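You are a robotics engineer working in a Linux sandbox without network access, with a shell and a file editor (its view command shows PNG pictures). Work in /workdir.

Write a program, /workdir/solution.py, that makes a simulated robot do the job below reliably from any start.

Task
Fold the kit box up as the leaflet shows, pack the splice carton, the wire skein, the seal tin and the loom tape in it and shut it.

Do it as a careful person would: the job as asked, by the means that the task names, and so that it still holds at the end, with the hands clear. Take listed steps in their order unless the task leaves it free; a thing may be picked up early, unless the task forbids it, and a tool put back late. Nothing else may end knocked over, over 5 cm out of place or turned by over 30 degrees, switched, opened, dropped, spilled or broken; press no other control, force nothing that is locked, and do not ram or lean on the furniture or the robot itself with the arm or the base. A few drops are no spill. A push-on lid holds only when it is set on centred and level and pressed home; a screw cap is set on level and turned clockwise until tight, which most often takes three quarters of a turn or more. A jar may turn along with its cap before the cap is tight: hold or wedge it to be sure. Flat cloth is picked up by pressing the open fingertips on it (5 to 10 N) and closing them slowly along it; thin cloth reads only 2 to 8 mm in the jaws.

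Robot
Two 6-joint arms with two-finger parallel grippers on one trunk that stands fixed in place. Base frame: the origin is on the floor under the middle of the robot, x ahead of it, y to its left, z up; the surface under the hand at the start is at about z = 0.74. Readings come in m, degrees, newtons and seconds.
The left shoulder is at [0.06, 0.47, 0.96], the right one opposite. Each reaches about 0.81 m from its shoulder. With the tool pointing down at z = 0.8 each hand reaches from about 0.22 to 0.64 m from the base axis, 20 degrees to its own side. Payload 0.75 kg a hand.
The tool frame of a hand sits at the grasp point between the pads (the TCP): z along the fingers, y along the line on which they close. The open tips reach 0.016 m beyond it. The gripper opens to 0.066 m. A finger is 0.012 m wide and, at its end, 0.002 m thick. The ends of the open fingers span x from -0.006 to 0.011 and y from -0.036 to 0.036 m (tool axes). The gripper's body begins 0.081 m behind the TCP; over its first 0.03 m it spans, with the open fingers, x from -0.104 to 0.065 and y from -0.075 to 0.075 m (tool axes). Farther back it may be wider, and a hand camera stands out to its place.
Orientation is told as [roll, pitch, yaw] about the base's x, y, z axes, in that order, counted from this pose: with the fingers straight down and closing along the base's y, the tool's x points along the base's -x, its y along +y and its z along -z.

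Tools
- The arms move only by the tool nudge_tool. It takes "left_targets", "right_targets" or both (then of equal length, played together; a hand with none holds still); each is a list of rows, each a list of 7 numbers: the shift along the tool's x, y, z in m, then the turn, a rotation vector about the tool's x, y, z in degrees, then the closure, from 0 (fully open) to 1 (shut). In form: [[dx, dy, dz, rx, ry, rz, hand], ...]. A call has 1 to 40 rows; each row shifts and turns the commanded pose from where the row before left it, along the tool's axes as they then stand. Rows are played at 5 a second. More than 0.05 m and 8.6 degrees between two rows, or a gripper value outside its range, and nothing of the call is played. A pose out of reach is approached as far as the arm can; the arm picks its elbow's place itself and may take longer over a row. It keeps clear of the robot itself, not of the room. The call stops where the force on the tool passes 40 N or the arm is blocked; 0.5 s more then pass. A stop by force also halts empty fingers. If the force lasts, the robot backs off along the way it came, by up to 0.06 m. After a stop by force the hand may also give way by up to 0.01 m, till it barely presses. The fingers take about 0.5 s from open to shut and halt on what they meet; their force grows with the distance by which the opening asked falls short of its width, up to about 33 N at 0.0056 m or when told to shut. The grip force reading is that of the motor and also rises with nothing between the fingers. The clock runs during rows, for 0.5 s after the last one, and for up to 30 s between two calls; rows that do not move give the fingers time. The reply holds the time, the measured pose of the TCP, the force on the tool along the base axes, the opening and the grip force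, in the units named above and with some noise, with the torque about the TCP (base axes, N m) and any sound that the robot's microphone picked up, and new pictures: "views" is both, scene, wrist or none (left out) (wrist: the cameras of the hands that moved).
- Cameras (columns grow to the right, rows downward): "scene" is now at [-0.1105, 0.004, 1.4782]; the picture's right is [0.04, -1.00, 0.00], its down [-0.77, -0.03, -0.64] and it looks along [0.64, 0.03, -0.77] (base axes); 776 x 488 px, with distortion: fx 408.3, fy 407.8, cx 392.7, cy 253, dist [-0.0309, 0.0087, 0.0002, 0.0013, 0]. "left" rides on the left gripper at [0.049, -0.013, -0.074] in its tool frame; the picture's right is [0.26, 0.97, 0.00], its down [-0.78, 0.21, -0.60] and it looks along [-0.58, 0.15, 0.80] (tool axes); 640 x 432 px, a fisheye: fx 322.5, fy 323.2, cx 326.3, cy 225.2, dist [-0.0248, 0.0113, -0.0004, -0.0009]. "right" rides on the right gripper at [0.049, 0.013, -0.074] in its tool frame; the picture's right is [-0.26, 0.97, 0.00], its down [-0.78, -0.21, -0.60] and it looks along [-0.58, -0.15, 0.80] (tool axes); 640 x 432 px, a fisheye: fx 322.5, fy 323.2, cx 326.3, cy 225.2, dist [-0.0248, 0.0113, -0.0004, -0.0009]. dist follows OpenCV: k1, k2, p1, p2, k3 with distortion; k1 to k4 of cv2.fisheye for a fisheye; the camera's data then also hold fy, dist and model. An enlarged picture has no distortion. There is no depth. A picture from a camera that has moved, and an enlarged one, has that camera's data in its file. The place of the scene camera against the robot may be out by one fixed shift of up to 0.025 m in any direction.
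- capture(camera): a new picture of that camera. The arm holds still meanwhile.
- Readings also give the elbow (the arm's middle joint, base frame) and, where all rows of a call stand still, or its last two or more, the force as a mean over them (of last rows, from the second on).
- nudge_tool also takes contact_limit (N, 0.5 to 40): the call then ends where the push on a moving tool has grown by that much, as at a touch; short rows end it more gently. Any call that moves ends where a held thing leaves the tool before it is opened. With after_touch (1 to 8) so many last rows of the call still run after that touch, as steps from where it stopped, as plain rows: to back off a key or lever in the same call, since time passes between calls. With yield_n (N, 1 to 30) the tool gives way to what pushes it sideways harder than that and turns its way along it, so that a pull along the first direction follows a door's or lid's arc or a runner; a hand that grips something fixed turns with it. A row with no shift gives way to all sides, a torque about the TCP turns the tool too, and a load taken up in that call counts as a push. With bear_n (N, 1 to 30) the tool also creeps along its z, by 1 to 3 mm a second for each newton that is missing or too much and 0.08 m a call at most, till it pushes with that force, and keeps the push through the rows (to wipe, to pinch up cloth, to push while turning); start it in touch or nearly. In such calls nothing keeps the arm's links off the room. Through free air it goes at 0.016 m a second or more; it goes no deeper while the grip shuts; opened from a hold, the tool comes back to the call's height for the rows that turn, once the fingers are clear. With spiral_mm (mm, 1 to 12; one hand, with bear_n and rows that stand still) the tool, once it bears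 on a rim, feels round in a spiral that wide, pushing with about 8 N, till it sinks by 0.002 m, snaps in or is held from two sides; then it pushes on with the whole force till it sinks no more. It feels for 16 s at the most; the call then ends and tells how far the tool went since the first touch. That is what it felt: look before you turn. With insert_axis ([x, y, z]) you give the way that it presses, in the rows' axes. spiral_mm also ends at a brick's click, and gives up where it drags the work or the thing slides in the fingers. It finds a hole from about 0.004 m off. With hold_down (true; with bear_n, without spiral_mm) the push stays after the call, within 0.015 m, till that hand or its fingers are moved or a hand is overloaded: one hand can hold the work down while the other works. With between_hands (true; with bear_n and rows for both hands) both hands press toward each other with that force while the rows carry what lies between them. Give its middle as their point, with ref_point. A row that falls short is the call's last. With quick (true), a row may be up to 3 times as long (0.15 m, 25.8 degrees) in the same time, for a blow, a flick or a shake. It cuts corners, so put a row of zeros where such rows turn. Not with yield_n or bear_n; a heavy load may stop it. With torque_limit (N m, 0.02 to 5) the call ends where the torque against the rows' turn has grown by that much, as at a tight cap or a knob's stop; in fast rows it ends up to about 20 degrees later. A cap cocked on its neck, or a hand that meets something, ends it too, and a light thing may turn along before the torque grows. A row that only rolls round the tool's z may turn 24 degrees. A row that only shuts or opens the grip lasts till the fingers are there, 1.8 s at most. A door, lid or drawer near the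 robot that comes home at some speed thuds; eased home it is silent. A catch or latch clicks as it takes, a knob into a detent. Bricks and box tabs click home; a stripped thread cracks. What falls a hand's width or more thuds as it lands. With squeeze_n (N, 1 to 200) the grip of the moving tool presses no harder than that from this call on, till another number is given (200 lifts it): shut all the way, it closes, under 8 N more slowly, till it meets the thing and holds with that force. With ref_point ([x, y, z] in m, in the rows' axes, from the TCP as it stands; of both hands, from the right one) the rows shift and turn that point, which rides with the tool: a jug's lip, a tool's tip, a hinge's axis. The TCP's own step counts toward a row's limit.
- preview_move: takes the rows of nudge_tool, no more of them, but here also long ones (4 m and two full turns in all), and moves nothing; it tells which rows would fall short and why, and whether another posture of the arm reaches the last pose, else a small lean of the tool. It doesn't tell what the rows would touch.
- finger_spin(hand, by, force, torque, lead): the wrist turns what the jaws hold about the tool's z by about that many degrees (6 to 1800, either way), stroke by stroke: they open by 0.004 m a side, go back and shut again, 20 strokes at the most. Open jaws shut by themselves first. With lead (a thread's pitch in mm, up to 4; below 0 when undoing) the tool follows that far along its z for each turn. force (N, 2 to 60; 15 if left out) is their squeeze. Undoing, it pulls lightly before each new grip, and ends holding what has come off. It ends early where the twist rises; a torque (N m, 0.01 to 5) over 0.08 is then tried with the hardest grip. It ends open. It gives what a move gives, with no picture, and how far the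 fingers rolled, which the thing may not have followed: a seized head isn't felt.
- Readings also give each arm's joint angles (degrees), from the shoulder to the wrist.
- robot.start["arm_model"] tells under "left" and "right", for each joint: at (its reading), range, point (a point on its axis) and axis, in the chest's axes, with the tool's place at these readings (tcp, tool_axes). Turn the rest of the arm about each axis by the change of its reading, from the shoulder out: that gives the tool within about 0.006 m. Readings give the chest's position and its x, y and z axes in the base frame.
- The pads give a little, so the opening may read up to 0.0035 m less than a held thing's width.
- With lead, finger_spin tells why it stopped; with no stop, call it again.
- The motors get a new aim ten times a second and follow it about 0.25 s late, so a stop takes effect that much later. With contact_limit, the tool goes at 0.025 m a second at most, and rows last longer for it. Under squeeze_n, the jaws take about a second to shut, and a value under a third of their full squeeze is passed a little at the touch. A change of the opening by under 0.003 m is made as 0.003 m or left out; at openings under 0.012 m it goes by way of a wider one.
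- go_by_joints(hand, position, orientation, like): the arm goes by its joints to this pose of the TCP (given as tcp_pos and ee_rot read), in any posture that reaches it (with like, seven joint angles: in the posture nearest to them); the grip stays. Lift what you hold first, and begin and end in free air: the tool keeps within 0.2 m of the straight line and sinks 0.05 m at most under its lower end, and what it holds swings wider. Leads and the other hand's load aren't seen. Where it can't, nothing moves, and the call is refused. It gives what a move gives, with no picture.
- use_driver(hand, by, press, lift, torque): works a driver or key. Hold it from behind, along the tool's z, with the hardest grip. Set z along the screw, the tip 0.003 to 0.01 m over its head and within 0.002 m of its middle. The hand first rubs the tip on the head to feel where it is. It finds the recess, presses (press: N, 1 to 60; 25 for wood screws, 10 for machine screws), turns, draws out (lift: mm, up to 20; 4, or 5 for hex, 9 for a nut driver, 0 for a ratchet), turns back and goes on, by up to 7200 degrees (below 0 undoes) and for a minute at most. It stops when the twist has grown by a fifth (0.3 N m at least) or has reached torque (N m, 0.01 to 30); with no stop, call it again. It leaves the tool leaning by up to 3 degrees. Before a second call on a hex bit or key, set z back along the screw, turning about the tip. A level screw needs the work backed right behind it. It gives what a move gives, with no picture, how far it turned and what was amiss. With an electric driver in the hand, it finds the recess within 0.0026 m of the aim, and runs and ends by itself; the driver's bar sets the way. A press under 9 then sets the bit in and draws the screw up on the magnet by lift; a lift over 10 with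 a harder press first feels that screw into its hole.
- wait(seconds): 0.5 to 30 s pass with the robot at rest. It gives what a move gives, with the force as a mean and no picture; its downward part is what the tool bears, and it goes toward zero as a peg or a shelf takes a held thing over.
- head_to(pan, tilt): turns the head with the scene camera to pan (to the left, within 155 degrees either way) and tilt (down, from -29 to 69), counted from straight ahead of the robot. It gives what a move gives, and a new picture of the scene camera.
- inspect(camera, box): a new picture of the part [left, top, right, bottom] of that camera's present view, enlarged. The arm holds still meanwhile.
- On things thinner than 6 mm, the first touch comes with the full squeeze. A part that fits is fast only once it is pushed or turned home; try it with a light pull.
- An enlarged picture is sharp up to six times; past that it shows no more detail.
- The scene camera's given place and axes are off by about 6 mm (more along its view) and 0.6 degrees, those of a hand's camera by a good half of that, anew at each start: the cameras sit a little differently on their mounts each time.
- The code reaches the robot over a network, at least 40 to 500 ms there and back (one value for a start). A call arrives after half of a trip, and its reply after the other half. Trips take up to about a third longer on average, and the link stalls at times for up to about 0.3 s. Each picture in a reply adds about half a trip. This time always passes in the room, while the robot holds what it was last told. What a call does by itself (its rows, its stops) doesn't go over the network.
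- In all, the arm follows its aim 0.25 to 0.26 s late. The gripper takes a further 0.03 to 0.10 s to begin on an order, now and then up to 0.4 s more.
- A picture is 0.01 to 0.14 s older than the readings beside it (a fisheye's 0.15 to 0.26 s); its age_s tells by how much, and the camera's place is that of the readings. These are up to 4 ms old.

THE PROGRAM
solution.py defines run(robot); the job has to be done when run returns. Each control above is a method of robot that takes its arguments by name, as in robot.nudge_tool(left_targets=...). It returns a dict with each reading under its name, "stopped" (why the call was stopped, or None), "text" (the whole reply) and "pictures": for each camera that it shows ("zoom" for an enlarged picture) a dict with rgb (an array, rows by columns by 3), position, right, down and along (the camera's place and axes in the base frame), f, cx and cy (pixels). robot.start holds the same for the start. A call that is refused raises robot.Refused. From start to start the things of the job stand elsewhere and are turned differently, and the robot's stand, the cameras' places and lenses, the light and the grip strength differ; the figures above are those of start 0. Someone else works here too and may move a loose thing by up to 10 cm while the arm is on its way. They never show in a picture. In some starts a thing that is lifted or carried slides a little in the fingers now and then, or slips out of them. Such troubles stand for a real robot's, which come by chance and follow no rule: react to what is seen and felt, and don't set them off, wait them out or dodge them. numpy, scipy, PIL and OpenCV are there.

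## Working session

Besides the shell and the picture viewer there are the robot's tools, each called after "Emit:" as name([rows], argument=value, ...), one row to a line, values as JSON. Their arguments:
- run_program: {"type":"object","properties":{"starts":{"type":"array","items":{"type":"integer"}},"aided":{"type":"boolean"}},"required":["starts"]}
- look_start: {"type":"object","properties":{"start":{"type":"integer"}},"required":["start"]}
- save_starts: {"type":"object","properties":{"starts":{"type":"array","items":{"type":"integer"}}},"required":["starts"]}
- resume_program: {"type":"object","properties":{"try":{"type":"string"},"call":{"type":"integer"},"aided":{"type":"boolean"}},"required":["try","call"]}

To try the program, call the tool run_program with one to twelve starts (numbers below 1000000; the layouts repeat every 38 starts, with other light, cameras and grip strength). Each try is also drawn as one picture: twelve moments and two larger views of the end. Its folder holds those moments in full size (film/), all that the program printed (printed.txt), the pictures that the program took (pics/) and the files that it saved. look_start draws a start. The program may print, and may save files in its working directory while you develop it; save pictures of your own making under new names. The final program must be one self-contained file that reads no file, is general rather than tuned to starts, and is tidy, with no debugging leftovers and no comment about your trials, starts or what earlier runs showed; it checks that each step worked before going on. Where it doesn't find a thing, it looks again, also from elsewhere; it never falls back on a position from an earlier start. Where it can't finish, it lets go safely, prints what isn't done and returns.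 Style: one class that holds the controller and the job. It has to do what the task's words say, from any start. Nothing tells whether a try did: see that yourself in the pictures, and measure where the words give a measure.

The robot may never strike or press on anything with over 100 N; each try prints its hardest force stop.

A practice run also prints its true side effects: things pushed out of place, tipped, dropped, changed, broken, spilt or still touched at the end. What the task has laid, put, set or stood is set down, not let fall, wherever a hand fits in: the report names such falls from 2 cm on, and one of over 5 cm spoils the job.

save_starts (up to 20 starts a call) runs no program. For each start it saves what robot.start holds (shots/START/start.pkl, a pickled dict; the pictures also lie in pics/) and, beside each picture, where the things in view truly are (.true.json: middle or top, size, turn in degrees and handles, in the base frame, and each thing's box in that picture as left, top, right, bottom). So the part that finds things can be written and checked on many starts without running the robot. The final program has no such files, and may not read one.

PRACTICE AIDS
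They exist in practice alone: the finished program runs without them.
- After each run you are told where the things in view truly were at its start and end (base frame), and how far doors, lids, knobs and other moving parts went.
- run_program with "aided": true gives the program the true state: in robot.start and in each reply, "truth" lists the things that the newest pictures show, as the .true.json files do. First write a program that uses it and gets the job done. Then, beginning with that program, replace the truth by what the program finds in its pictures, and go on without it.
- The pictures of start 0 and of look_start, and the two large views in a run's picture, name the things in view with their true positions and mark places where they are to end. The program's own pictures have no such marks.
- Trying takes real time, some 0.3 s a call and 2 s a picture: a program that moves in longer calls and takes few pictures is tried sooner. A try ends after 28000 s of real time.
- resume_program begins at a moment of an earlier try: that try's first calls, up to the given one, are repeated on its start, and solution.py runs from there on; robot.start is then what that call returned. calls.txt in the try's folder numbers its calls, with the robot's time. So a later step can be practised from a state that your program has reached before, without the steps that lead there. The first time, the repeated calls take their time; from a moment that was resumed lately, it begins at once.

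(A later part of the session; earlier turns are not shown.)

Emit:
run_program(starts=[6,23,11,17,30,8], aided=true)

```text
start 6: the program ran to its end; ended at 1009 s after 492 calls; force stops 2, the hardest at 46 N; side effects: rk box is still touched; picture: runs/093_start6/film.png
truly, at the start (base frame, m): kit box middle [0.506, 0.009, 0.741], turned -12.0 degrees; splice carton middle [0.518, -0.403, 0.75], turned -83.0 degrees; kit box inside top [0.507, 0.011, 0.743], turned -12.0 degrees; wire skein middle [0.414, 0.434, 0.749], turned 155.0 degrees; seal tin middle [0.506, -0.29, 0.749], turned 58.0 degrees; loom tape middle [0.426, -0.368, 0.749], turned -85.0 degrees; kit box left side middle [0.394, 0.034, 0.741], turned to 0.0 degrees (shut 90.0, open 0.0); kit box inner wall middle [0.469, -0.162, 0.741], turned to 0.0 degrees (shut 90.0, open 0.0); kit box left front ear middle [0.367, -0.085, 0.741], turned to -0.0 degrees (shut 90.0, open 0.0); kit box left back ear middle [0.42, 0.152, 0.741], turned to 0.0 degrees (shut 90.0, open 0.0); kit box wall top middle [0.475, -0.135, 0.741], turned to -0.0 degrees (shut 90.0, open 0.0); kit box front wall middle [0.481, -0.109, 0.741], turned to -0.0 degrees (shut 90.0, open 0.0); kit box back wall middle [0.532, 0.127, 0.741], turned to -0.0 degrees (shut 90.0, open 0.0); kit box right front ear middle [0.593, -0.135, 0.741], turned to -0.0 degrees (shut 90.0, open 0.0); kit box left lid wing middle [0.455, 0.266, 0.741], turned to 0.0 degrees (shut 90.0, open 0.0); kit box right side middle [0.619, -0.016, 0.741], turned to 0.0 degrees (shut 90.0, open 0.0)
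truly, at the end (base frame, m): kit box middle [0.449, -0.036, 0.741], turned 6.0 degrees; splice carton middle [0.518, -0.403, 0.75], turned -83.0 degrees; kit box inside top [0.449, -0.034, 0.743], turned 6.0 degrees; wire skein middle [0.663, 0.434, 0.749], turned 168.0 degrees; seal tin middle [0.612, -0.401, 0.749], turned 46.0 degrees; loom tape middle [0.424, -0.402, 0.749], turned -90.0 degrees; kit box back wall middle [0.437, 0.085, 0.741], turned to 0.0 degrees (shut 90.0, open 0.0); kit box left back ear middle [0.374, 0.05, 0.767], turned to 91.7 degrees (shut 90.0, open 0.0); kit box right back ear middle [0.509, 0.066, 0.77], turned to 84.9 degrees (shut 90.0, open 0.0); kit box left side middle [0.357, -0.045, 0.766], turned to 86.7 degrees (shut 90.0, open 0.0); kit box right side middle [0.545, -0.026, 0.765], turned to 79.5 degrees (shut 90.0, open 0.0); kit box lid middle [0.426, 0.2, 0.741], turned to -0.0 degrees (shut 90.0, open 0.0); kit box left front ear middle [0.395, -0.137, 0.767], turned to 85.7 degrees (shut 90.0, open 0.0); kit box right front ear middle [0.525, -0.124, 0.77], turned to 85.7 degrees (shut 90.0, open 0.0); kit box front wall middle [0.461, -0.155, 0.748], turned to 16.6 degrees (shut 90.0, open 0.0); kit box left lid wing middle [0.32, 0.192, 0.742], turned to 0.1 degrees (shut 90.0, open 0.0)
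truly, parts that move: kit box left side turns from 90 (shut) to 0 (open) degrees: 0 at the start, 0 to 147 on the way, 86.7 at the end; kit box inner wall turns from 90 (shut) to 0 (open) degrees: 0 at the start, 0 to 123.5 on the way, 40.8 at the end; kit box left front ear turns from 90 (shut) to 0 (open) degrees: -0 at the start, -30.3 to 156.4 on the way, 85.7 at the end; kit box left back ear turns from 90 (shut) to 0 (open) degrees: 0 at the start, -29 to 163.1 on the way, 91.7 at the end; kit box wall top turns from 90 (shut) to 0 (open) degrees: -0 at the start, -2.7 to 58.5 on the way, 17.1 at the end; kit box front wall turns from 90 (shut) to 0 (open) degrees: -0 at the start, -0 to 93.3 on the way, 16.6 at the end; kit box back wall turns from 90 (shut) to 0 (open) degrees: -0 at the start, -0 to 7.6 on the way, 0 at the end; kit box right front ear turns from 90 (shut) to 0 (open) degrees: -0 at the start, -12.1 to 152.1 on the way, 85.7 at the end
Trouble in rolling the front wall over its ears: a move was cut short (stopped in row 7 (right hand): the force on the tool passed its limit at 46 N (the readings are from after the stop); the commanded pose is now the measured one).
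Trouble in rolling the front wall over its ears: a move was cut short (stopped in row 1 (left hand): the force on the tool passed its limit at 40 N (the readings are from after the stop); the commanded pose is now the measured one).
Trouble in rolling the front wall over its ears: the front wall does not take its fold.
gave up at 492

start 23: the program ran to its end; ended at 787 s after 388 calls; force stops 0; side effects: none; picture: runs/093_start23/film.png
truly, at the start (base frame, m): kit box middle [0.432, -0.057, 0.741], turned -1.0 degrees; splice carton middle [0.453, -0.357, 0.75], turned 33.0 degrees; kit box inside top [0.432, -0.056, 0.743], turned -1.0 degrees; wire skein middle [0.481, 0.477, 0.749], turned 26.0 degrees; seal tin middle [0.55, -0.429, 0.749], turned 114.0 degrees; loom tape middle [0.636, -0.446, 0.749], turned 163.0 degrees; kit box left back ear middle [0.319, 0.066, 0.741], turned to 0.0 degrees (shut 90.0, open 0.0); kit box back wall middle [0.435, 0.063, 0.741], turned to -0.0 degrees (shut 90.0, open 0.0); kit box left side middle [0.316, -0.054, 0.741], turned to 0.0 degrees (shut 90.0, open 0.0); kit box inner wall middle [0.427, -0.232, 0.741], turned to 0.0 degrees (shut 90.0, open 0.0); kit box left lid wing middle [0.332, 0.185, 0.741], turned to 0.0 degrees (shut 90.0, open 0.0); kit box wall top middle [0.428, -0.206, 0.741], turned to -0.0 degrees (shut 90.0, open 0.0); kit box lid middle [0.438, 0.179, 0.741], turned to 0.0 degrees (shut 90.0, open 0.0); kit box left front ear middle [0.313, -0.177, 0.741], turned to -0.0 degrees (shut 90.0, open 0.0); kit box front wall middle [0.429, -0.178, 0.741], turned to -0.0 degrees (shut 90.0, open 0.0); kit box right back ear middle [0.55, 0.06, 0.741], turned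 to 0.0 degrees (shut 90.0, open 0.0)
truly, at the end (base frame, m): kit box middle [0.398, -0.031, 0.741], turned -2.0 degrees; kit box inside top [0.399, -0.03, 0.743], turned -2.0 degrees; wire skein middle [0.358, 0.005, 0.752], turned -93.0 degrees; kit box wall top middle [0.396, -0.125, 0.79], turned to 86.0 degrees (shut 90.0, open 0.0); kit box front wall middle [0.395, -0.128, 0.766], turned to 89.4 degrees (shut 90.0, open 0.0); kit box inner wall middle [0.396, -0.121, 0.766], turned to 93.1 degrees (shut 90.0, open 0.0); kit box lid flap middle [0.396, -0.117, 0.766], turned to 87.5 degrees (shut 90.0, open 0.0); kit box left front ear middle [0.333, -0.123, 0.766], turned to 89.6 degrees (shut 90.0, open 0.0); kit box back wall middle [0.402, 0.066, 0.766], turned to 88.6 degrees (shut 90.0, open 0.0); kit box left back ear middle [0.337, 0.064, 0.766], turned to 90.8 degrees (shut 90.0, open 0.0); kit box lid middle [0.399, -0.025, 0.788], turned to 92.5 degrees (shut 90.0, open 0.0)
truly, parts that move: kit box left back ear turns from 90 (shut) to 0 (open) degrees: 0 at the start, -34.4 to 158.8 on the way, 90.8 at the end; kit box back wall turns from 90 (shut) to 0 (open) degrees: -0 at the start, -0 to 90.6 on the way, 88.6 at the end; kit box left side turns from 90 (shut) to 0 (open) degrees: 0 at the start, 0 to 148.2 on the way, 89.1 at the end; kit box inner wall turns from 90 (shut) to 0 (open) degrees: 0 at the start, 0 to 108.7 on the way, 93.1 at the end; kit box left lid wing turns from 90 (shut) to 0 (open) degrees: 0 at the start, -0.1 to 172 on the way, 96.2 at the end; kit box wall top turns from 90 (shut) to 0 (open) degrees: -0 at the start, -0 to 96.5 on the way, 86 at the end; kit box lid turns from 90 (shut) to 0 (open) degrees: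 0 at the start, -3.4 to 92.5 on the way, 92.5 at the end; kit box left front ear turns from 90 (shut) to 0 (open) degrees: -0 at the start, -34.9 to 156.8 on the way, 89.6 at the end
The box is folded, packed and shut.

start 11: the program ran to its end; ended at 1094 s after 528 calls; force stops 0; side effects: none; picture: runs/093_start11/film.png
truly, at the start (base frame, m): kit box middle [0.353, 0.059, 0.741], turned 141.0 degrees; splice carton middle [0.281, -0.325, 0.75], turned 16.0 degrees; kit box inside top [0.352, 0.058, 0.743], turned 141.0 degrees; wire skein middle [0.299, 0.376, 0.749], turned -99.0 degrees; seal tin middle [0.47, -0.368, 0.749], turned -162.0 degrees; loom tape middle [0.535, -0.233, 0.749], turned -14.0 degrees; kit box right side middle [0.263, 0.133, 0.741], turned to 0.0 degrees (shut 90.0, open 0.0); kit box front wall middle [0.429, 0.152, 0.741], turned to -0.0 degrees (shut 90.0, open 0.0); kit box wall top middle [0.447, 0.174, 0.741], turned to 0.0 degrees (shut 90.0, open 0.0); kit box right front ear middle [0.341, 0.227, 0.741], turned to -0.0 degrees (shut 90.0, open 0.0); kit box back wall middle [0.276, -0.034, 0.741], turned to -0.0 degrees (shut 90.0, open 0.0); kit box left side middle [0.442, -0.014, 0.741], turned to 0.0 degrees (shut 90.0, open 0.0); kit box inner wall middle [0.464, 0.194, 0.741], turned to 0.0 degrees (shut 90.0, open 0.0); kit box right back ear middle [0.187, 0.04, 0.741], turned to 0.0 degrees (shut 90.0, open 0.0); kit box left front ear middle [0.52, 0.08, 0.741], turned to -0.0 degrees (shut 90.0, open 0.0); kit box left back ear middle [0.365, -0.107, 0.741], turned to 0.0 degrees (shut 90.0, open 0.0)
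truly, at the end (base frame, m): kit box middle [0.406, 0.02, 0.741], turned -179.0 degrees; kit box inside top [0.406, 0.018, 0.743], turned -179.0 degrees; wire skein middle [0.363, 0.046, 0.752], turned -90.0 degrees; kit box wall top middle [0.405, 0.113, 0.79], turned to 88.1 degrees (shut 90.0, open 0.0); kit box front wall middle [0.405, 0.116, 0.766], turned to 89.4 degrees (shut 90.0, open 0.0); kit box inner wall middle [0.405, 0.109, 0.766], turned to 91.1 degrees (shut 90.0, open 0.0); kit box lid flap middle [0.405, 0.105, 0.765], turned to 85.7 degrees (shut 90.0, open 0.0); kit box right front ear middle [0.343, 0.112, 0.766], turned to 89.6 degrees (shut 90.0, open 0.0); kit box back wall middle [0.408, -0.078, 0.766], turned to 87.5 degrees (shut 90.0, open 0.0); kit box right back ear middle [0.343, -0.075, 0.766], turned to 89.4 degrees (shut 90.0, open 0.0)
truly, parts that move: kit box right side turns from 90 (shut) to 0 (open) degrees: 0 at the start, 0 to 149.7 on the way, 89.2 at the end; kit box front wall turns from 90 (shut) to 0 (open) degrees: -0 at the start, -0 to 92.2 on the way, 89.4 at the end; kit box wall top turns from 90 (shut) to 0 (open) degrees: 0 at the start, -0.1 to 97.3 on the way, 88.1 at the end; kit box right front ear turns from 90 (shut) to 0 (open) degrees: -0 at the start, -40.6 to 154.9 on the way, 89.6 at the end; kit box back wall turns from 90 (shut) to 0 (open) degrees: -0 at the start, -0 to 90.6 on the way, 87.5 at the end; kit box left side turns from 90 (shut) to 0 (open) degrees: 0 at the start, 0 to 141.8 on the way, 89.4 at the end; kit box inner wall turns from 90 (shut) to 0 (open) degrees: 0 at the start, 0 to 111.3 on the way, 91.1 at the end; kit box right back ear turns from 90 (shut) to 0 (open)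 degrees: 0 at the start, -40.4 to 163.6 on the way, 89.4 at the end
Trouble in raising the far side: the box does not slide into place.
Trouble in raising the far side: the box does not slide into place.
The box is folded, packed and shut.

start 17: the program ran to its end; ended at 793 s after 405 calls; force stops 0; side effects: none; picture: runs/093_start17/film.png
truly, at the start (base frame, m): kit box middle [0.467, -0.06, 0.741], turned 7.0 degrees; splice carton middle [0.677, -0.188, 0.75], turned 143.0 degrees; kit box inside top [0.467, -0.058, 0.743], turned 7.0 degrees; wire skein middle [0.576, 0.318, 0.749], turned 138.0 degrees; seal tin middle [0.495, -0.375, 0.749], turned -110.0 degrees; loom tape middle [0.362, -0.32, 0.749], turned 147.0 degrees; kit box left front ear middle [0.367, -0.195, 0.741], turned to -0.0 degrees (shut 90.0, open 0.0); kit box wall top middle [0.485, -0.207, 0.741], turned to -0.0 degrees (shut 90.0, open 0.0); kit box front wall middle [0.482, -0.18, 0.741], turned to -0.0 degrees (shut 90.0, open 0.0); kit box inner wall middle [0.489, -0.234, 0.741], turned to 0.0 degrees (shut 90.0, open 0.0); kit box left side middle [0.352, -0.074, 0.741], turned to 0.0 degrees (shut 90.0, open 0.0); kit box left back ear middle [0.338, 0.045, 0.741], turned to 0.0 degrees (shut 90.0, open 0.0); kit box left lid wing middle [0.333, 0.165, 0.741], turned to 0.0 degrees (shut 90.0, open 0.0); kit box back wall middle [0.452, 0.06, 0.741], turned to -0.0 degrees (shut 90.0, open 0.0); kit box right front ear middle [0.597, -0.167, 0.741], turned to -0.0 degrees (shut 90.0, open 0.0); kit box lid middle [0.438, 0.175, 0.741], turned to 0.0 degrees (shut 90.0, open 0.0)
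truly, at the end (base frame, m): kit box middle [0.409, -0.027, 0.741], turned -1.0 degrees; kit box inside top [0.409, -0.025, 0.743], turned -1.0 degrees; wire skein middle [0.367, 0.005, 0.752], turned 90.0 degrees; kit box wall top middle [0.408, -0.12, 0.79], turned to 88.7 degrees (shut 90.0, open 0.0); kit box front wall middle [0.408, -0.124, 0.766], turned to 89.4 degrees (shut 90.0, open 0.0); kit box inner wall middle [0.408, -0.116, 0.766], turned to 90.5 degrees (shut 90.0, open 0.0); kit box lid flap middle [0.408, -0.112, 0.764], turned to 85.4 degrees (shut 90.0, open 0.0); kit box left front ear middle [0.346, -0.119, 0.766], turned to 89.6 degrees (shut 90.0, open 0.0); kit box back wall middle [0.41, 0.071, 0.766], turned to 87.5 degrees (shut 90.0, open 0.0); kit box left back ear middle [0.346, 0.067, 0.766], turned to 89.4 degrees (shut 90.0, open 0.0)
truly, parts that move: kit box left front ear turns from 90 (shut) to 0 (open) degrees: -0 at the start, -45 to 151.9 on the way, 89.6 at the end; kit box wall top turns from 90 (shut) to 0 (open) degrees: -0 at the start, -0.1 to 97.5 on the way, 88.7 at the end; kit box front wall turns from 90 (shut) to 0 (open) degrees: -0 at the start, -0 to 91.5 on the way, 89.4 at the end; kit box inner wall turns from 90 (shut) to 0 (open) degrees: 0 at the start, 0 to 111.2 on the way, 90.5 at the end; kit box left side turns from 90 (shut) to 0 (open) degrees: 0 at the start, 0 to 150.9 on the way, 89.9 at the end; kit box left back ear turns from 90 (shut) to 0 (open) degrees: 0 at the start, -45.1 to 160 on the way, 89.4 at the end; kit box left lid wing turns from 90 (shut) to 0 (open) degrees: 0 at the start, 0 to 169.4 on the way, 94.4 at the end; kit box back wall turns from 90 (shut) to 0 (open) degrees: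 -0 at the start, -0 to 90.6 on the way, 87.5 at the end
The box is folded, packed and shut.

start 30: the program ran to its end; ended at 870 s after 399 calls; force stops 0; side effects: none; picture: runs/093_start30/film.png
truly, at the start (base frame, m): kit box middle [0.327, -0.114, 0.741], turned -6.0 degrees; splice carton middle [0.374, -0.444, 0.75], turned 18.0 degrees; kit box inside top [0.327, -0.112, 0.743], turned -6.0 degrees; wire skein middle [0.288, 0.317, 0.749], turned 159.0 degrees; seal tin middle [0.55, -0.256, 0.749], turned 22.0 degrees; loom tape middle [0.509, -0.523, 0.749], turned 70.0 degrees; kit box back wall middle [0.338, 0.007, 0.741], turned to -0.0 degrees (shut 90.0, open 0.0); kit box left back ear middle [0.223, 0.017, 0.741], turned to 0.0 degrees (shut 90.0, open 0.0); kit box left side middle [0.212, -0.102, 0.741], turned to 0.0 degrees (shut 90.0, open 0.0); kit box inner wall middle [0.31, -0.288, 0.741], turned to 0.0 degrees (shut 90.0, open 0.0); kit box wall top middle [0.312, -0.261, 0.741], turned to -0.0 degrees (shut 90.0, open 0.0); kit box lid middle [0.349, 0.122, 0.741], turned to 0.0 degrees (shut 90.0, open 0.0); kit box left lid wing middle [0.244, 0.135, 0.741], turned to 0.0 degrees (shut 90.0, open 0.0); kit box right back ear middle [0.453, -0.005, 0.741], turned to 0.0 degrees (shut 90.0, open 0.0); kit box front wall middle [0.315, -0.234, 0.741], turned to -0.0 degrees (shut 90.0, open 0.0); kit box right front ear middle [0.43, -0.247, 0.741], turned to -0.0 degrees (shut 90.0, open 0.0)
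truly, at the end (base frame, m): kit box middle [0.41, -0.031, 0.741], turned 0.0 degrees; kit box inside top [0.41, -0.03, 0.743], turned 0.0 degrees; wire skein middle [0.364, 0.0, 0.752], turned 90.0 degrees; kit box wall top middle [0.41, -0.125, 0.79], turned to 87.2 degrees (shut 90.0, open 0.0); kit box front wall middle [0.41, -0.128, 0.766], turned to 89.4 degrees (shut 90.0, open 0.0); kit box inner wall middle [0.41, -0.121, 0.766], turned to 92.0 degrees (shut 90.0, open 0.0); kit box lid flap middle [0.41, -0.117, 0.764], turned to 86.6 degrees (shut 90.0, open 0.0); kit box left front ear middle [0.347, -0.124, 0.766], turned to 89.6 degrees (shut 90.0, open 0.0); kit box back wall middle [0.411, 0.066, 0.766], turned to 88.5 degrees (shut 90.0, open 0.0); kit box left back ear middle [0.346, 0.062, 0.766], turned to 90.9 degrees (shut 90.0, open 0.0); kit box lid middle [0.41, -0.025, 0.787], turned to 93.3 degrees (shut 90.0, open 0.0)
truly, parts that move: kit box back wall turns from 90 (shut) to 0 (open) degrees: -0 at the start, -0 to 90.6 on the way, 88.5 at the end; kit box left back ear turns from 90 (shut) to 0 (open) degrees: 0 at the start, -35.2 to 162.9 on the way, 90.9 at the end; kit box left side turns from 90 (shut) to 0 (open) degrees: 0 at the start, 0 to 148.4 on the way, 89.1 at the end; kit box inner wall turns from 90 (shut) to 0 (open) degrees: 0 at the start, 0 to 110 on the way, 92 at the end; kit box wall top turns from 90 (shut) to 0 (open) degrees: -0 at the start, -0.1 to 97.3 on the way, 87.2 at the end; kit box lid turns from 90 (shut) to 0 (open) degrees: 0 at the start, -2.3 to 93.3 on the way, 93.3 at the end; kit box left lid wing turns from 90 (shut) to 0 (open) degrees: 0 at the start, 0 to 172 on the way, 96.8 at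 the end; kit box right back ear turns from 90 (shut) to 0 (open) degrees: 0 at the start, -8.4 to 152.5 on the way, 90.9 at the end
Trouble in packing the things: a move was cut short (stopped in row 10 (right hand): the held thing left the tool; the commanded pose is now the measured one).
The box is folded, packed and shut.

start 8: the program ran to its end; ended at 1419 s after 603 calls; force stops 1, the hardest at 40 N; side effects: rk box is still touched; picture: runs/093_start8/film.png
truly, at the start (base frame, m): kit box middle [0.501, -0.039, 0.741], turned 1.0 degrees; splice carton middle [0.649, -0.238, 0.75], turned 176.0 degrees; kit box inside top [0.501, -0.037, 0.743], turned 1.0 degrees; wire skein middle [0.598, 0.382, 0.749], turned -158.0 degrees; seal tin middle [0.538, -0.469, 0.749], turned 56.0 degrees; loom tape middle [0.491, -0.349, 0.749], turned -8.0 degrees; kit box inner wall middle [0.504, -0.214, 0.741], turned to 0.0 degrees (shut 90.0, open 0.0); kit box left front ear middle [0.388, -0.163, 0.741], turned to -0.0 degrees (shut 90.0, open 0.0); kit box wall top middle [0.504, -0.187, 0.741], turned to -0.0 degrees (shut 90.0, open 0.0); kit box front wall middle [0.503, -0.16, 0.741], turned to -0.0 degrees (shut 90.0, open 0.0); kit box left back ear middle [0.384, 0.079, 0.741], turned to 0.0 degrees (shut 90.0, open 0.0); kit box right front ear middle [0.619, -0.159, 0.741], turned to -0.0 degrees (shut 90.0, open 0.0); kit box left side middle [0.385, -0.041, 0.741], turned to 0.0 degrees (shut 90.0, open 0.0); kit box left lid wing middle [0.391, 0.199, 0.741], turned to 0.0 degrees (shut 90.0, open 0.0); kit box back wall middle [0.499, 0.082, 0.741], turned to -0.0 degrees (shut 90.0, open 0.0); kit box right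 side middle [0.617, -0.037, 0.741], turned to 0.0 degrees (shut 90.0, open 0.0)
truly, at the end (base frame, m): kit box middle [0.449, -0.039, 0.741], turned 15.0 degrees; splice carton middle [0.625, -0.408, 0.75], turned 151.0 degrees; kit box inside top [0.448, -0.037, 0.743], turned 15.0 degrees; wire skein middle [0.649, 0.425, 0.749], turned -89.0 degrees; seal tin middle [0.538, -0.469, 0.749], turned 56.0 degrees; loom tape middle [0.489, -0.399, 0.749], turned -14.0 degrees; kit box back wall middle [0.418, 0.078, 0.742], turned to 0.0 degrees (shut 90.0, open 0.0); kit box left back ear middle [0.362, 0.035, 0.766], turned to 89.9 degrees (shut 90.0, open 0.0); kit box right back ear middle [0.492, 0.071, 0.77], turned to 85.9 degrees (shut 90.0, open 0.0); kit box left side middle [0.359, -0.062, 0.766], turned to 87.8 degrees (shut 90.0, open 0.0); kit box right side middle [0.542, -0.014, 0.765], turned to 78.4 degrees (shut 90.0, open 0.0); kit box lid middle [0.389, 0.19, 0.742], turned to -0.0 degrees (shut 90.0, open 0.0); kit box left front ear middle [0.412, -0.147, 0.767], turned to 85.3 degrees (shut 90.0, open 0.0); kit box right front ear middle [0.539, -0.114, 0.771], turned to 85.7 degrees (shut 90.0, open 0.0); kit box front wall middle [0.479, -0.152, 0.755], turned to 32.6 degrees (shut 90.0, open 0.0); kit box wall top middle [0.484, -0.173, 0.77], turned to 15.8 degrees (shut 90.0, open 0.0)
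truly, parts that move: kit box inner wall turns from 90 (shut) to 0 (open) degrees: 0 at the start, 0 to 121.6 on the way, 41.8 at the end; kit box left front ear turns from 90 (shut) to 0 (open) degrees: -0 at the start, -36.3 to 156 on the way, 85.3 at the end; kit box wall top turns from 90 (shut) to 0 (open) degrees: -0 at the start, -2.2 to 59 on the way, 15.8 at the end; kit box front wall turns from 90 (shut) to 0 (open) degrees: -0 at the start, -0 to 93.1 on the way, 32.6 at the end; kit box left back ear turns from 90 (shut) to 0 (open) degrees: 0 at the start, -35.9 to 159.6 on the way, 89.9 at the end; kit box right front ear turns from 90 (shut) to 0 (open) degrees: -0 at the start, -6.9 to 151.4 on the way, 85.7 at the end; kit box left side turns from 90 (shut) to 0 (open) degrees: 0 at the start, 0 to 148.6 on the way, 87.8 at the end; kit box left lid wing turns from 90 (shut) to 0 (open) degrees: 0 at the start, 0 to 0.1 on the way, 0.1 at the end
Trouble in rolling the front wall over its ears: the front wall does not take its fold.
Trouble in rolling the front wall over its ears: a move was cut short (stopped in row 1 (left hand): the force on the tool passed its limit at 40 N (the readings are from after the stop); the commanded pose is now the measured one).
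Trouble in rolling the front wall over its ears: the front wall does not take its fold.
gave up at 603
```

```bash
cd /workdir && wc -l src/*.py && cat src/e_fold.py
```

```text
  255 src/a_geom.py
  160 src/b_vision.py
  199 src/c_motion.py
  140 src/d_look.py
  297 src/e_fold.py
  115 src/f_things.py
  226 src/g_job.py
   98 src/z_dev.py
 1490 total

    # --------------------------------------------------------------------------------- folding

    def hold(self, hand, x, y, axes, force=11):
        """Presses a point of the blank flat on the table with the shut fingers."""
        name = 'lid' if y > PANELS['lid'].hinge[1] else 'floor'
        arc = [on_panel({key: angle * share for key, angle in self.box.items()}, name, np.array([x, y, CARD / 2]))
               for share in np.linspace(1, 0, 6 if name == 'lid' else 1)]
        self.approach(hand, Way(arc[0] + 12 * Z, axes, 0), 90 * Z)
        self.move(hand, [Way(point, axes, 0) for point in arc] + [Way(arc[-1], axes, 0, -force * Z)])

    def touch_down(self, hand, way):
        """Feels for the table at the waypoint. Returns how far from it the fingers came to rest."""
        for height in (0, -3, -6, -9, -12):
            self.move(hand, [way._replace(point=way.point + height * Z)], 4)
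            miss = self.where(hand) - way.point
            if miss[2] - height > 3.5:
                return miss
        raise RuntimeError('the fingers did not meet the table')

    def slide_to_end(self, hand, name, x, axes):
        """Slides a fingertip along the table up to the end of a panel. It goes on a circle round the shoulder:
        pushed away from the shoulder, it digs in or rides over. Returns that end, and how far off it was met."""
        panel, (frame, origin) = PANELS[name], self.frame()
        out, end = panel.out, panel.hinge * Y + panel.depth * panel.out + x * X
        slide = unit(frame.T @ np.cross(Z, origin + frame @ end - self.arm[hand].shoulder))
        slide *= -np.sign(slide @ out)
        run_up = 9 * slide / (slide @ out)
        self.approach(hand, by_finger(end + run_up + 14 * Z, axes, out), 70 * Z)
        miss = self.touch_down(hand, by_finger(end + run_up, axes, out))
        self.move(hand, [by_finger(end + miss, axes, out, 4 * slide + up * Z) for up in sweep(-2.6, -1, 0.3)], 4)
        miss[:2] = (self.where(hand) - by_finger(end, axes, out).point)[:2]
        return end, miss

    def scoop_ear(self, hand, name):
        """Rubs the end of a flat ear up with a fingertip until its crease takes a set."""
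        panel, axes, rise = PANELS[name], tool(0, 0, 12), 54
        out, (end, miss) = panel.out, self.slide_to_end(hand, name, 111 * np.sign(panel.hinge[0]) + 4, axes)

        def way(arc, share=1.0):
            rotation, shift = panel_frame({**FLAT, name: arc / panel.depth / DEG}, name)
            return by_finger(rotation @ (end - CARD / 2 * Z) + shift + miss, axes, out,
                             share * rotation @ (min(arc / 19, 1.3) * Z - 5 * out))

        self.move(hand, [way(arc) for arc in (0, 0, 1, 2, 4, 6, 9, 12, 15, *sweep(15, rise, 5))], settle=2)
        self.move(hand, [way(rise * (1 + 2 * share) / 3, share) for share in sweep(1, 0, 0.2)])
        self.withdraw(hand, 20 * out, 40 * Z)
        self.box[name] = 24

    def scoop_front(self, hand):
        """Rubs the end of the inner wall up. The fingertip rolls over its corner, which lifts the edge off the table."""
        def axes(arc):
            return (turn(Z * np.interp(arc, (16, 20), (-7, 8))) @ turn(X * np.interp(arc, (4, 16), (10, 22)))
                    @ turn(Y * np.interp(arc, (4, 16), (-2, 28))) @ tool(0))

        def way(arc, share=1.0):
            rotation, shift = panel_frame({**FLAT, 'front wall': arc / 100 / DEG}, 'inner wall')
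            off = miss - 6 * (axes(arc) - axes(0))[:, 0] - np.clip((arc - 30) / 6, 0, 10) * Z
            return by_finger(rotation @ (end - CARD / 2 * Z) + shift + off, axes(arc), -Y,
                             share * rotation @ (min(arc / 12, 2.4) * Z + np.interp(arc, (20, 70), (6, 3)) * Y))

        end, miss = self.slide_to_end(hand, 'inner wall', 0, axes(0))
        for arcs in ([0, 0, 1, 2, 4], sweep(4, 16, 2.1), [18, 20], [25, 30, 35], sweep(35, 110, 6)):
            self.move(hand, [way(arc) for arc in arcs])
        self.move(hand, [way(110 * (1 + 2 * share) / 3, share) for share in sweep(1, 0, 0.2)])
        self.withdraw(hand, -25 * Y, 40 * Z)
        self.box['front wall'] = 23

    def lever_side(self, hand, side, ear):
        """Slides a finger under the scooped ear, pinches it and levers the side off the table with it."""
        out, rest, angle = PANELS[side].out, self.box[side], 52
        spot, axes = PANELS[ear].hinge + 2 * out - 26 * Y, turn(X * 45) @ tool(0, -10 * out[0])

        def way(fold, gap, force=0):
            roll = turn(np.cross(out, Z) * fold)
            point = on_panel({**self.box, ear: 45, side: fold}, ear, spot)
            return Way(point, roll @ axes, gap, force * roll @ unit(2 * Z - out))

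        self.approach(hand, by_finger(spot - 48 * Y + 7 * Z, axes, -Y, gap=40), 30 * Z - 10 * Y)
        self.move(hand, [by_finger(spot - 12 * Y + 7 * Z, axes, -Y, gap=40),
                         by_finger(way(rest, 0).point - 6 * Z, axes, -Y, gap=26), way(rest, 14)] + [way(rest, 0)] * 3)
        self.move(hand, [way(fold, 0, 3) for fold in sweep(rest, angle, 5)] + [way(angle, 0, 3)] * 10)
        self.move(hand, [way(fold, 0) for fold in sweep(angle, angle / 2, 5)] + [way(angle / 2, 30)] * 2)
        self.withdraw(hand, -60 * way(angle / 2, 0).axes[:, 2])
        self.box.update({side: 25, ear: 23})

    def pinch(self, name, point, axes, gap=0, force=NONE):
        """The waypoint that rides on a panel, given as on the flat blank."""
        rotation, shift = panel_frame(self.box, name)
        return Way(rotation @ point + shift, rotation @ axes, gap, rotation @ force)

    def bend(self, hand, name, point, axes, bent, sprung):
        """Pinches a panel that stands in the air, takes the creases to the angles in bent, and lets go at sprung."""
        grip = partial(self.pinch, name, point, axes)
        clear = 400 - point[1]
        self.approach(hand, grip(50), -clear * grip().axes[:, 2])
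        self.move(hand, [grip()], settle=2)
        self.follow({hand: grip}, bent, settle=8)
        self.follow({hand: grip}, sprung)
        self.withdraw(hand, NONE, -clear * grip().axes[:, 2], gap=40)

    def push_over(self, hand, name, along, stance, angle):
        """Pushes a half-raised panel on past upright with one finger and keeps it there while its crease yields.
        stance lists the panel's angle and, for each, the tool's yaw and leans."""
        panel, rest = PANELS[name], self.box[name]
        foot, bite = panel.hinge + along + CARD / 2 * Z, 12
        folds, *leans = np.transpose(stance)

        def way(fold, force, back=0):
            axes = tool(*(np.interp(fold, folds, values) for values in leans))
            up = cos(fold) * panel.out + sin(fold) * Z
            ahead = cos(fold) * Z - sin(fold) * panel.out
            point = foot + panel.depth * up - bite * (Z if fold < 90 else up) - CARD / 2 * ahead
            if fold < 90:
                ahead = (cos(fold) * Z / 2 - panel.out) / (cos(fold) ** 2 / 2 + sin(fold))
            back += 6 * abs(axes[:, 0] @ panel.out)
            return by_finger(point + back * panel.out, axes, panel.out, force * ahead, 56)

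        def resistance(fold):
            return min(5 * (fold - rest), 90 + fold / 2) / (panel.depth - bite * (fold > 90))

        self.approach(hand, way(rest, 0, 12), 80 * Z)
        for part in np.array_split(np.r_[rest, sweep(rest, angle, 8)], 5):
            self.move(hand, [way(fold, resistance(fold)) for fold in part])
        last = way(angle, resistance(angle))
        self.move(hand, [last._replace(point=last.point + np.clip(last.point - self.where(hand), -9, 9))], 3)
        self.wait(6)
        self.move(hand, [way(fold, resistance(angle) * (fold - 90) / (angle - 90)) for fold in sweep(angle, 90, 12)])
        self.withdraw(hand, 70 * Z)
        self.box[name] = 82

    def push_ear(self, hand, name, axes, angle):
        """Sweeps an ear of a standing side inward by its end, with the shut fingers, and keeps it there."""
        panel, rest = PANELS[name], self.box[name]
        spot = panel.hinge + (panel.depth - 9) * panel.out + 4 * np.sign(panel.hinge[0]) * X

        def way(fold, force=0.0):
            rotation, shift = panel_frame({**self.box, name: fold}, name)
            return Way(rotation @ (spot - 10 * Z) + shift, axes, 0, force * rotation[:, 2])

        self.approach(hand, way(rest - 16), 80 * Z)
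        for folds in (sweep(rest - 16, rest + 35, 12), sweep(rest + 35, angle, 12)):
            self.move(hand, [way(fold, np.clip((fold - rest) / 20, 0, 1.5)) for fold in folds], 12)
            if np.linalg.norm(self.where(hand) - self.way_of(hand).point) > 12:
                raise RuntimeError(f'the {name} is caught')
        self.wait(2.5)
        self.move(hand, [way(fold) for fold in sweep(angle, 60, 20)], 18)
        self.withdraw(hand, 80 * Z)
        self.box[name] = 0.57 * angle

    def roll_front(self, hand):
        """Stands the scooped front wall up and rolls its inner wall over the ears. One finger leads the inner
        wall near its end, so that the front wall hardly presses on the ears. The other backs the front wall."""
        def raising(fold, force, back=0):
            end = on_panel({'front wall': fold, 'wall top': 0, 'inner wall': 0}, 'inner wall', -196 * Y - 2 * Z)
            return leading(end[1] - back, end[2] - np.interp(fold, (50, 80), (16, 10)), 25, min(fold, 46), force * Y)

        def leading(y, z, lean, gap, force=NONE):
            return by_finger(y * Y + z * Z, tool(0, 0, lean), Y, force, gap)

        rest = self.box['front wall']
        if self.box['wall top'] + self.box['inner wall'] < 40:
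            self.approach(hand, raising(rest, 0, 12), 30 * Z - 10 * Y)
            self.move(hand, [raising(rest, 0), *(raising(fold, 1) for fold in sweep(rest, 90, 8)),
                             leading(-82, 89, 30, 46, 2 * Y), leading(-67, 79, 35, 46, Y - Z)])
        else:
            self.approach(hand, leading(-130, 72, 35, OPEN), 40 * Z - 10 * Y)
        self.move(hand, [leading(-61, 64, 35, 50, -3 * Z), leading(-60, 48, 35, 50, -5 * Z)], 6, settle=6)
        self.move(hand, [leading(-57, 33, 32, 50, -4 * Z), leading(-61, 26, 24, 42, -3 * Z)], 4, settle=2)
        self.move(hand, [leading(-70, 18, 15, 30, -2 * Z), leading(-71, 10, 0, 28, -2 * Z)], 5)

    def seat_tabs(self, hand):
        """Squeezes the double wall low down, so that the tabs ride over the floor. Light strokes draw them into their slots."""
        def way(height, gap, push=0):
            return Way(-93 * Y + height * Z, tool(0), gap, -push * Z)

        for _ in range(3):
            self.move(hand, [way(10, 20)] + [way(10, 0)] * 7)
            if self.reading[hand + '_finger_gap'] < 0.0096:
                break
        for squeeze in (5, 8, 8):
            self.move(hand, [way(14, 15)] * 2 + [way(36, 15)])
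            self.move(hand, [way(36, 0)], settle=6, squeeze_n=squeeze)
            self.move(hand, [way(14, 0, squeeze), way(14, 0)], 2)
            if self.clicks:
                break
        self.move(hand, [way(14, 28)], settle=3, squeeze_n=200)
        self.withdraw(hand, 70 * Z)
        self.box.update(dict.fromkeys(FRONT, 90))

    def press_wall(self, hand):
        """Presses the top of the double wall level."""
        way = Way(-91 * Y + 52 * Z, tool(90), 50)
        self.approach(hand, way._replace(point=way.point + 10 * Z), 30 * Z)
        self.move(hand, [way._replace(force=-push * Z) for push in (5, 10, 22)], settle=6)
        self.withdraw(hand, 70 * Z)

    def grip_front(self):
        """Takes the box by its double wall."""
        self.approach(self.front, WALL_GRIP._replace(gap=28), 60 * Z)
        self.move(self.front, [WALL_GRIP], settle=3)
        if not 0.005 < self.reading[self.front + '_finger_gap'] < 0.012:
            raise RuntimeError('the fingers missed the front wall')

    def leave_box(self, work):
        """Slides the box, held by its double wall, to where it stands for that work, and lets go."""
        self.follow({self.front: lambda: WALL_GRIP}, self.stand(work), 12, 1)
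        self.withdraw(self.front, NONE, NONE, 70 * Z, gap=28)
        self.park(self.front)

    def raise_lid(self):
        """One hand tips the box up so that a finger of the other gets under the flap and stands the back wall up."""
        def tipped(angle=0):
            roll, edge = turn(X * angle), PANELS['front wall'].hinge
            return Way(edge + roll @ (WALL_GRIP.point - edge), roll @ WALL_GRIP.axes, 0, -2 * Z)

        def lifting(back=0):
            slope = self.box['back wall'] + self.box['lid']
            return by_finger(on_panel(self.box, 'flap', np.array([0, 340 + back, 5])),
                             tool(0, 0, np.interp(slope, (35, 100), (-55, -25))), Y, gap=max(OPEN - slope, 36))

        ways = {self.front: tipped, self.rear: lifting}
        self.approach(self.rear, lifting(36), 40 * Z)
        self.move(self.front, [tipped(12)])
        self.move(self.rear, [lifting()])
        self.move(self.front, [tipped()])
        self.follow(ways, {'back wall': 15, 'lid': 8})
        self.follow(ways, {**self.stand('lid'), 'back wall': 90})
        self.follow(ways, {'lid': 30}, settle=8)
        self.follow(ways, {'back wall': 42, 'lid': 16})
        self.move(self.rear, [lifting(70)], 25)
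        self.box.update({'back wall': 35, 'lid': 12})

    def flatten_wing(self, name, angle):
        """One finger pins the lid on the table, and the other swings round it and lays the wing over."""
        out = PANELS[name].out

        def way(inward, height, force=0, share=0, pinned=18):
            spot = (PANELS[name].hinge @ out - pinned) * out + 327 * Y + CARD / 2 * Z
            pin = on_panel({key: fold * share for key, fold in self.box.items()}, 'lid', spot)
            aside = (pinned - inward) * out + height * Z
            return astride(pin + aside - np.sqrt(OPEN ** 2 - aside @ aside) * Y, pin, -force * Z)

        def laying(fold, force):
            return way(-27 * cos(fold) - 6, min(24, 27 * sin(fold)), force)

        slope = self.box['back wall'] + self.box['lid']
        self.approach(self.rear, way(-55, 5, 0, 1 + 6 / slope, 9), 50 * Z)
        self.move(self.rear, [way(-55, 5, 0, fold / slope, 9) for fold in sweep(slope, 0, 8)], 16)
        self.bear(self.rear, [way(-44, 4, 8), way(-36, 4, 12), way(-28, 12, 13), way(-20, 19, 13)]
                  + [laying(fold, 13) for fold in sweep(70, angle, 18)])
        self.wait(2)
        self.move(self.rear, [laying(fold, 8) for fold in sweep(angle, 50, 20)])
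        self.withdraw(self.rear, 100 * Z - 20 * Y)
        self.box.update({'back wall': 0, 'lid': 3, name: 92})

    def lower_lid(self):
        """One hand backs the front wall. The other swings the lid over and ends astride its crease."""
        def pushing(back=0):
            slope = self.box['back wall'] + self.box['lid']
            far, lean = (np.interp(slope, (70, 93, 120, 140, 160, 180), values)
                         for values in ((170, 35, 50, 56, 59, 63), (55, 55, 55, 48, 32, 13)))
            point = on_panel(self.box, 'lid', PANELS['lid'].hinge + far * Y - (CARD / 2 + back) * Z)
            return by_finger(point, tool(0, 0, -lean), -Y)

        self.approach(self.front, Way(-100 * Y + 25 * Z, tool(0, 0, 45), 0), 40 * Z - 40 * Y)
        self.approach(self.rear, pushing(15), 90 * Y + 20 * Z)
        for change in ({'back wall': 58, 'lid': 14}, {'back wall': 79, 'lid': 14}, {'back wall': 90, 'lid': 25}, {'lid': 50}, {'lid': 70}):
            self.follow({self.rear: pushing}, change, 14)

    def tuck_flap(self):
        """One hand backs the back wall. The other, astride the flap's crease, turns the flap in and presses the lid home."""
        def effort():
            return np.clip((self.box['flap'] - rest) / 10, 0, 4) * Y

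        def top():
            return on_panel(self.box, 'lid', PANELS['flap'].hinge - 25 * Y - CARD / 2 * Z)

        def tucking():
            return astride(on_panel(self.box, 'flap', PANELS['flap'].hinge + 24 * Y - CARD / 2 * Z), top(), effort() - Z)

        def backing():
            return by_finger(98 * Y + 36 * Z, tool(0, 0, -42), Y, -effort())

        rest, ways = self.box['flap'], {self.rear: backing, self.front: tucking}
        self.withdraw(self.front, -50 * Y + 40 * Z, 115 * Z)
        self.box['lid'] = 69
        self.approach(self.front, tucking(), 70 * Z + 28 * Y)
        self.move(self.rear, [backing()])
        self.follow(ways, {'flap': 112}, 3, settle=2)
        self.follow(ways, {'flap': 105, 'lid': 82}, 5, settle=1)
        self.play({self.rear: self.line(self.rear, [backing()._replace(force=NONE)]),
                   self.front: self.line(self.front, [by_finger(top(), tool(0, 0, 10), Y, -Z, 50)])}, 1)
        self.box.update(lid=90, flap=90)
        self.move(self.front, [by_finger(top(), tool(0, 0, 10), Y, -push * Z, 50) for push in (2, 4)], 6, settle=3)
        self.withdraw(self.rear, 10 * Y + 10 * Z, 80 * Z)
        self.withdraw(self.front, 90 * Z)
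```

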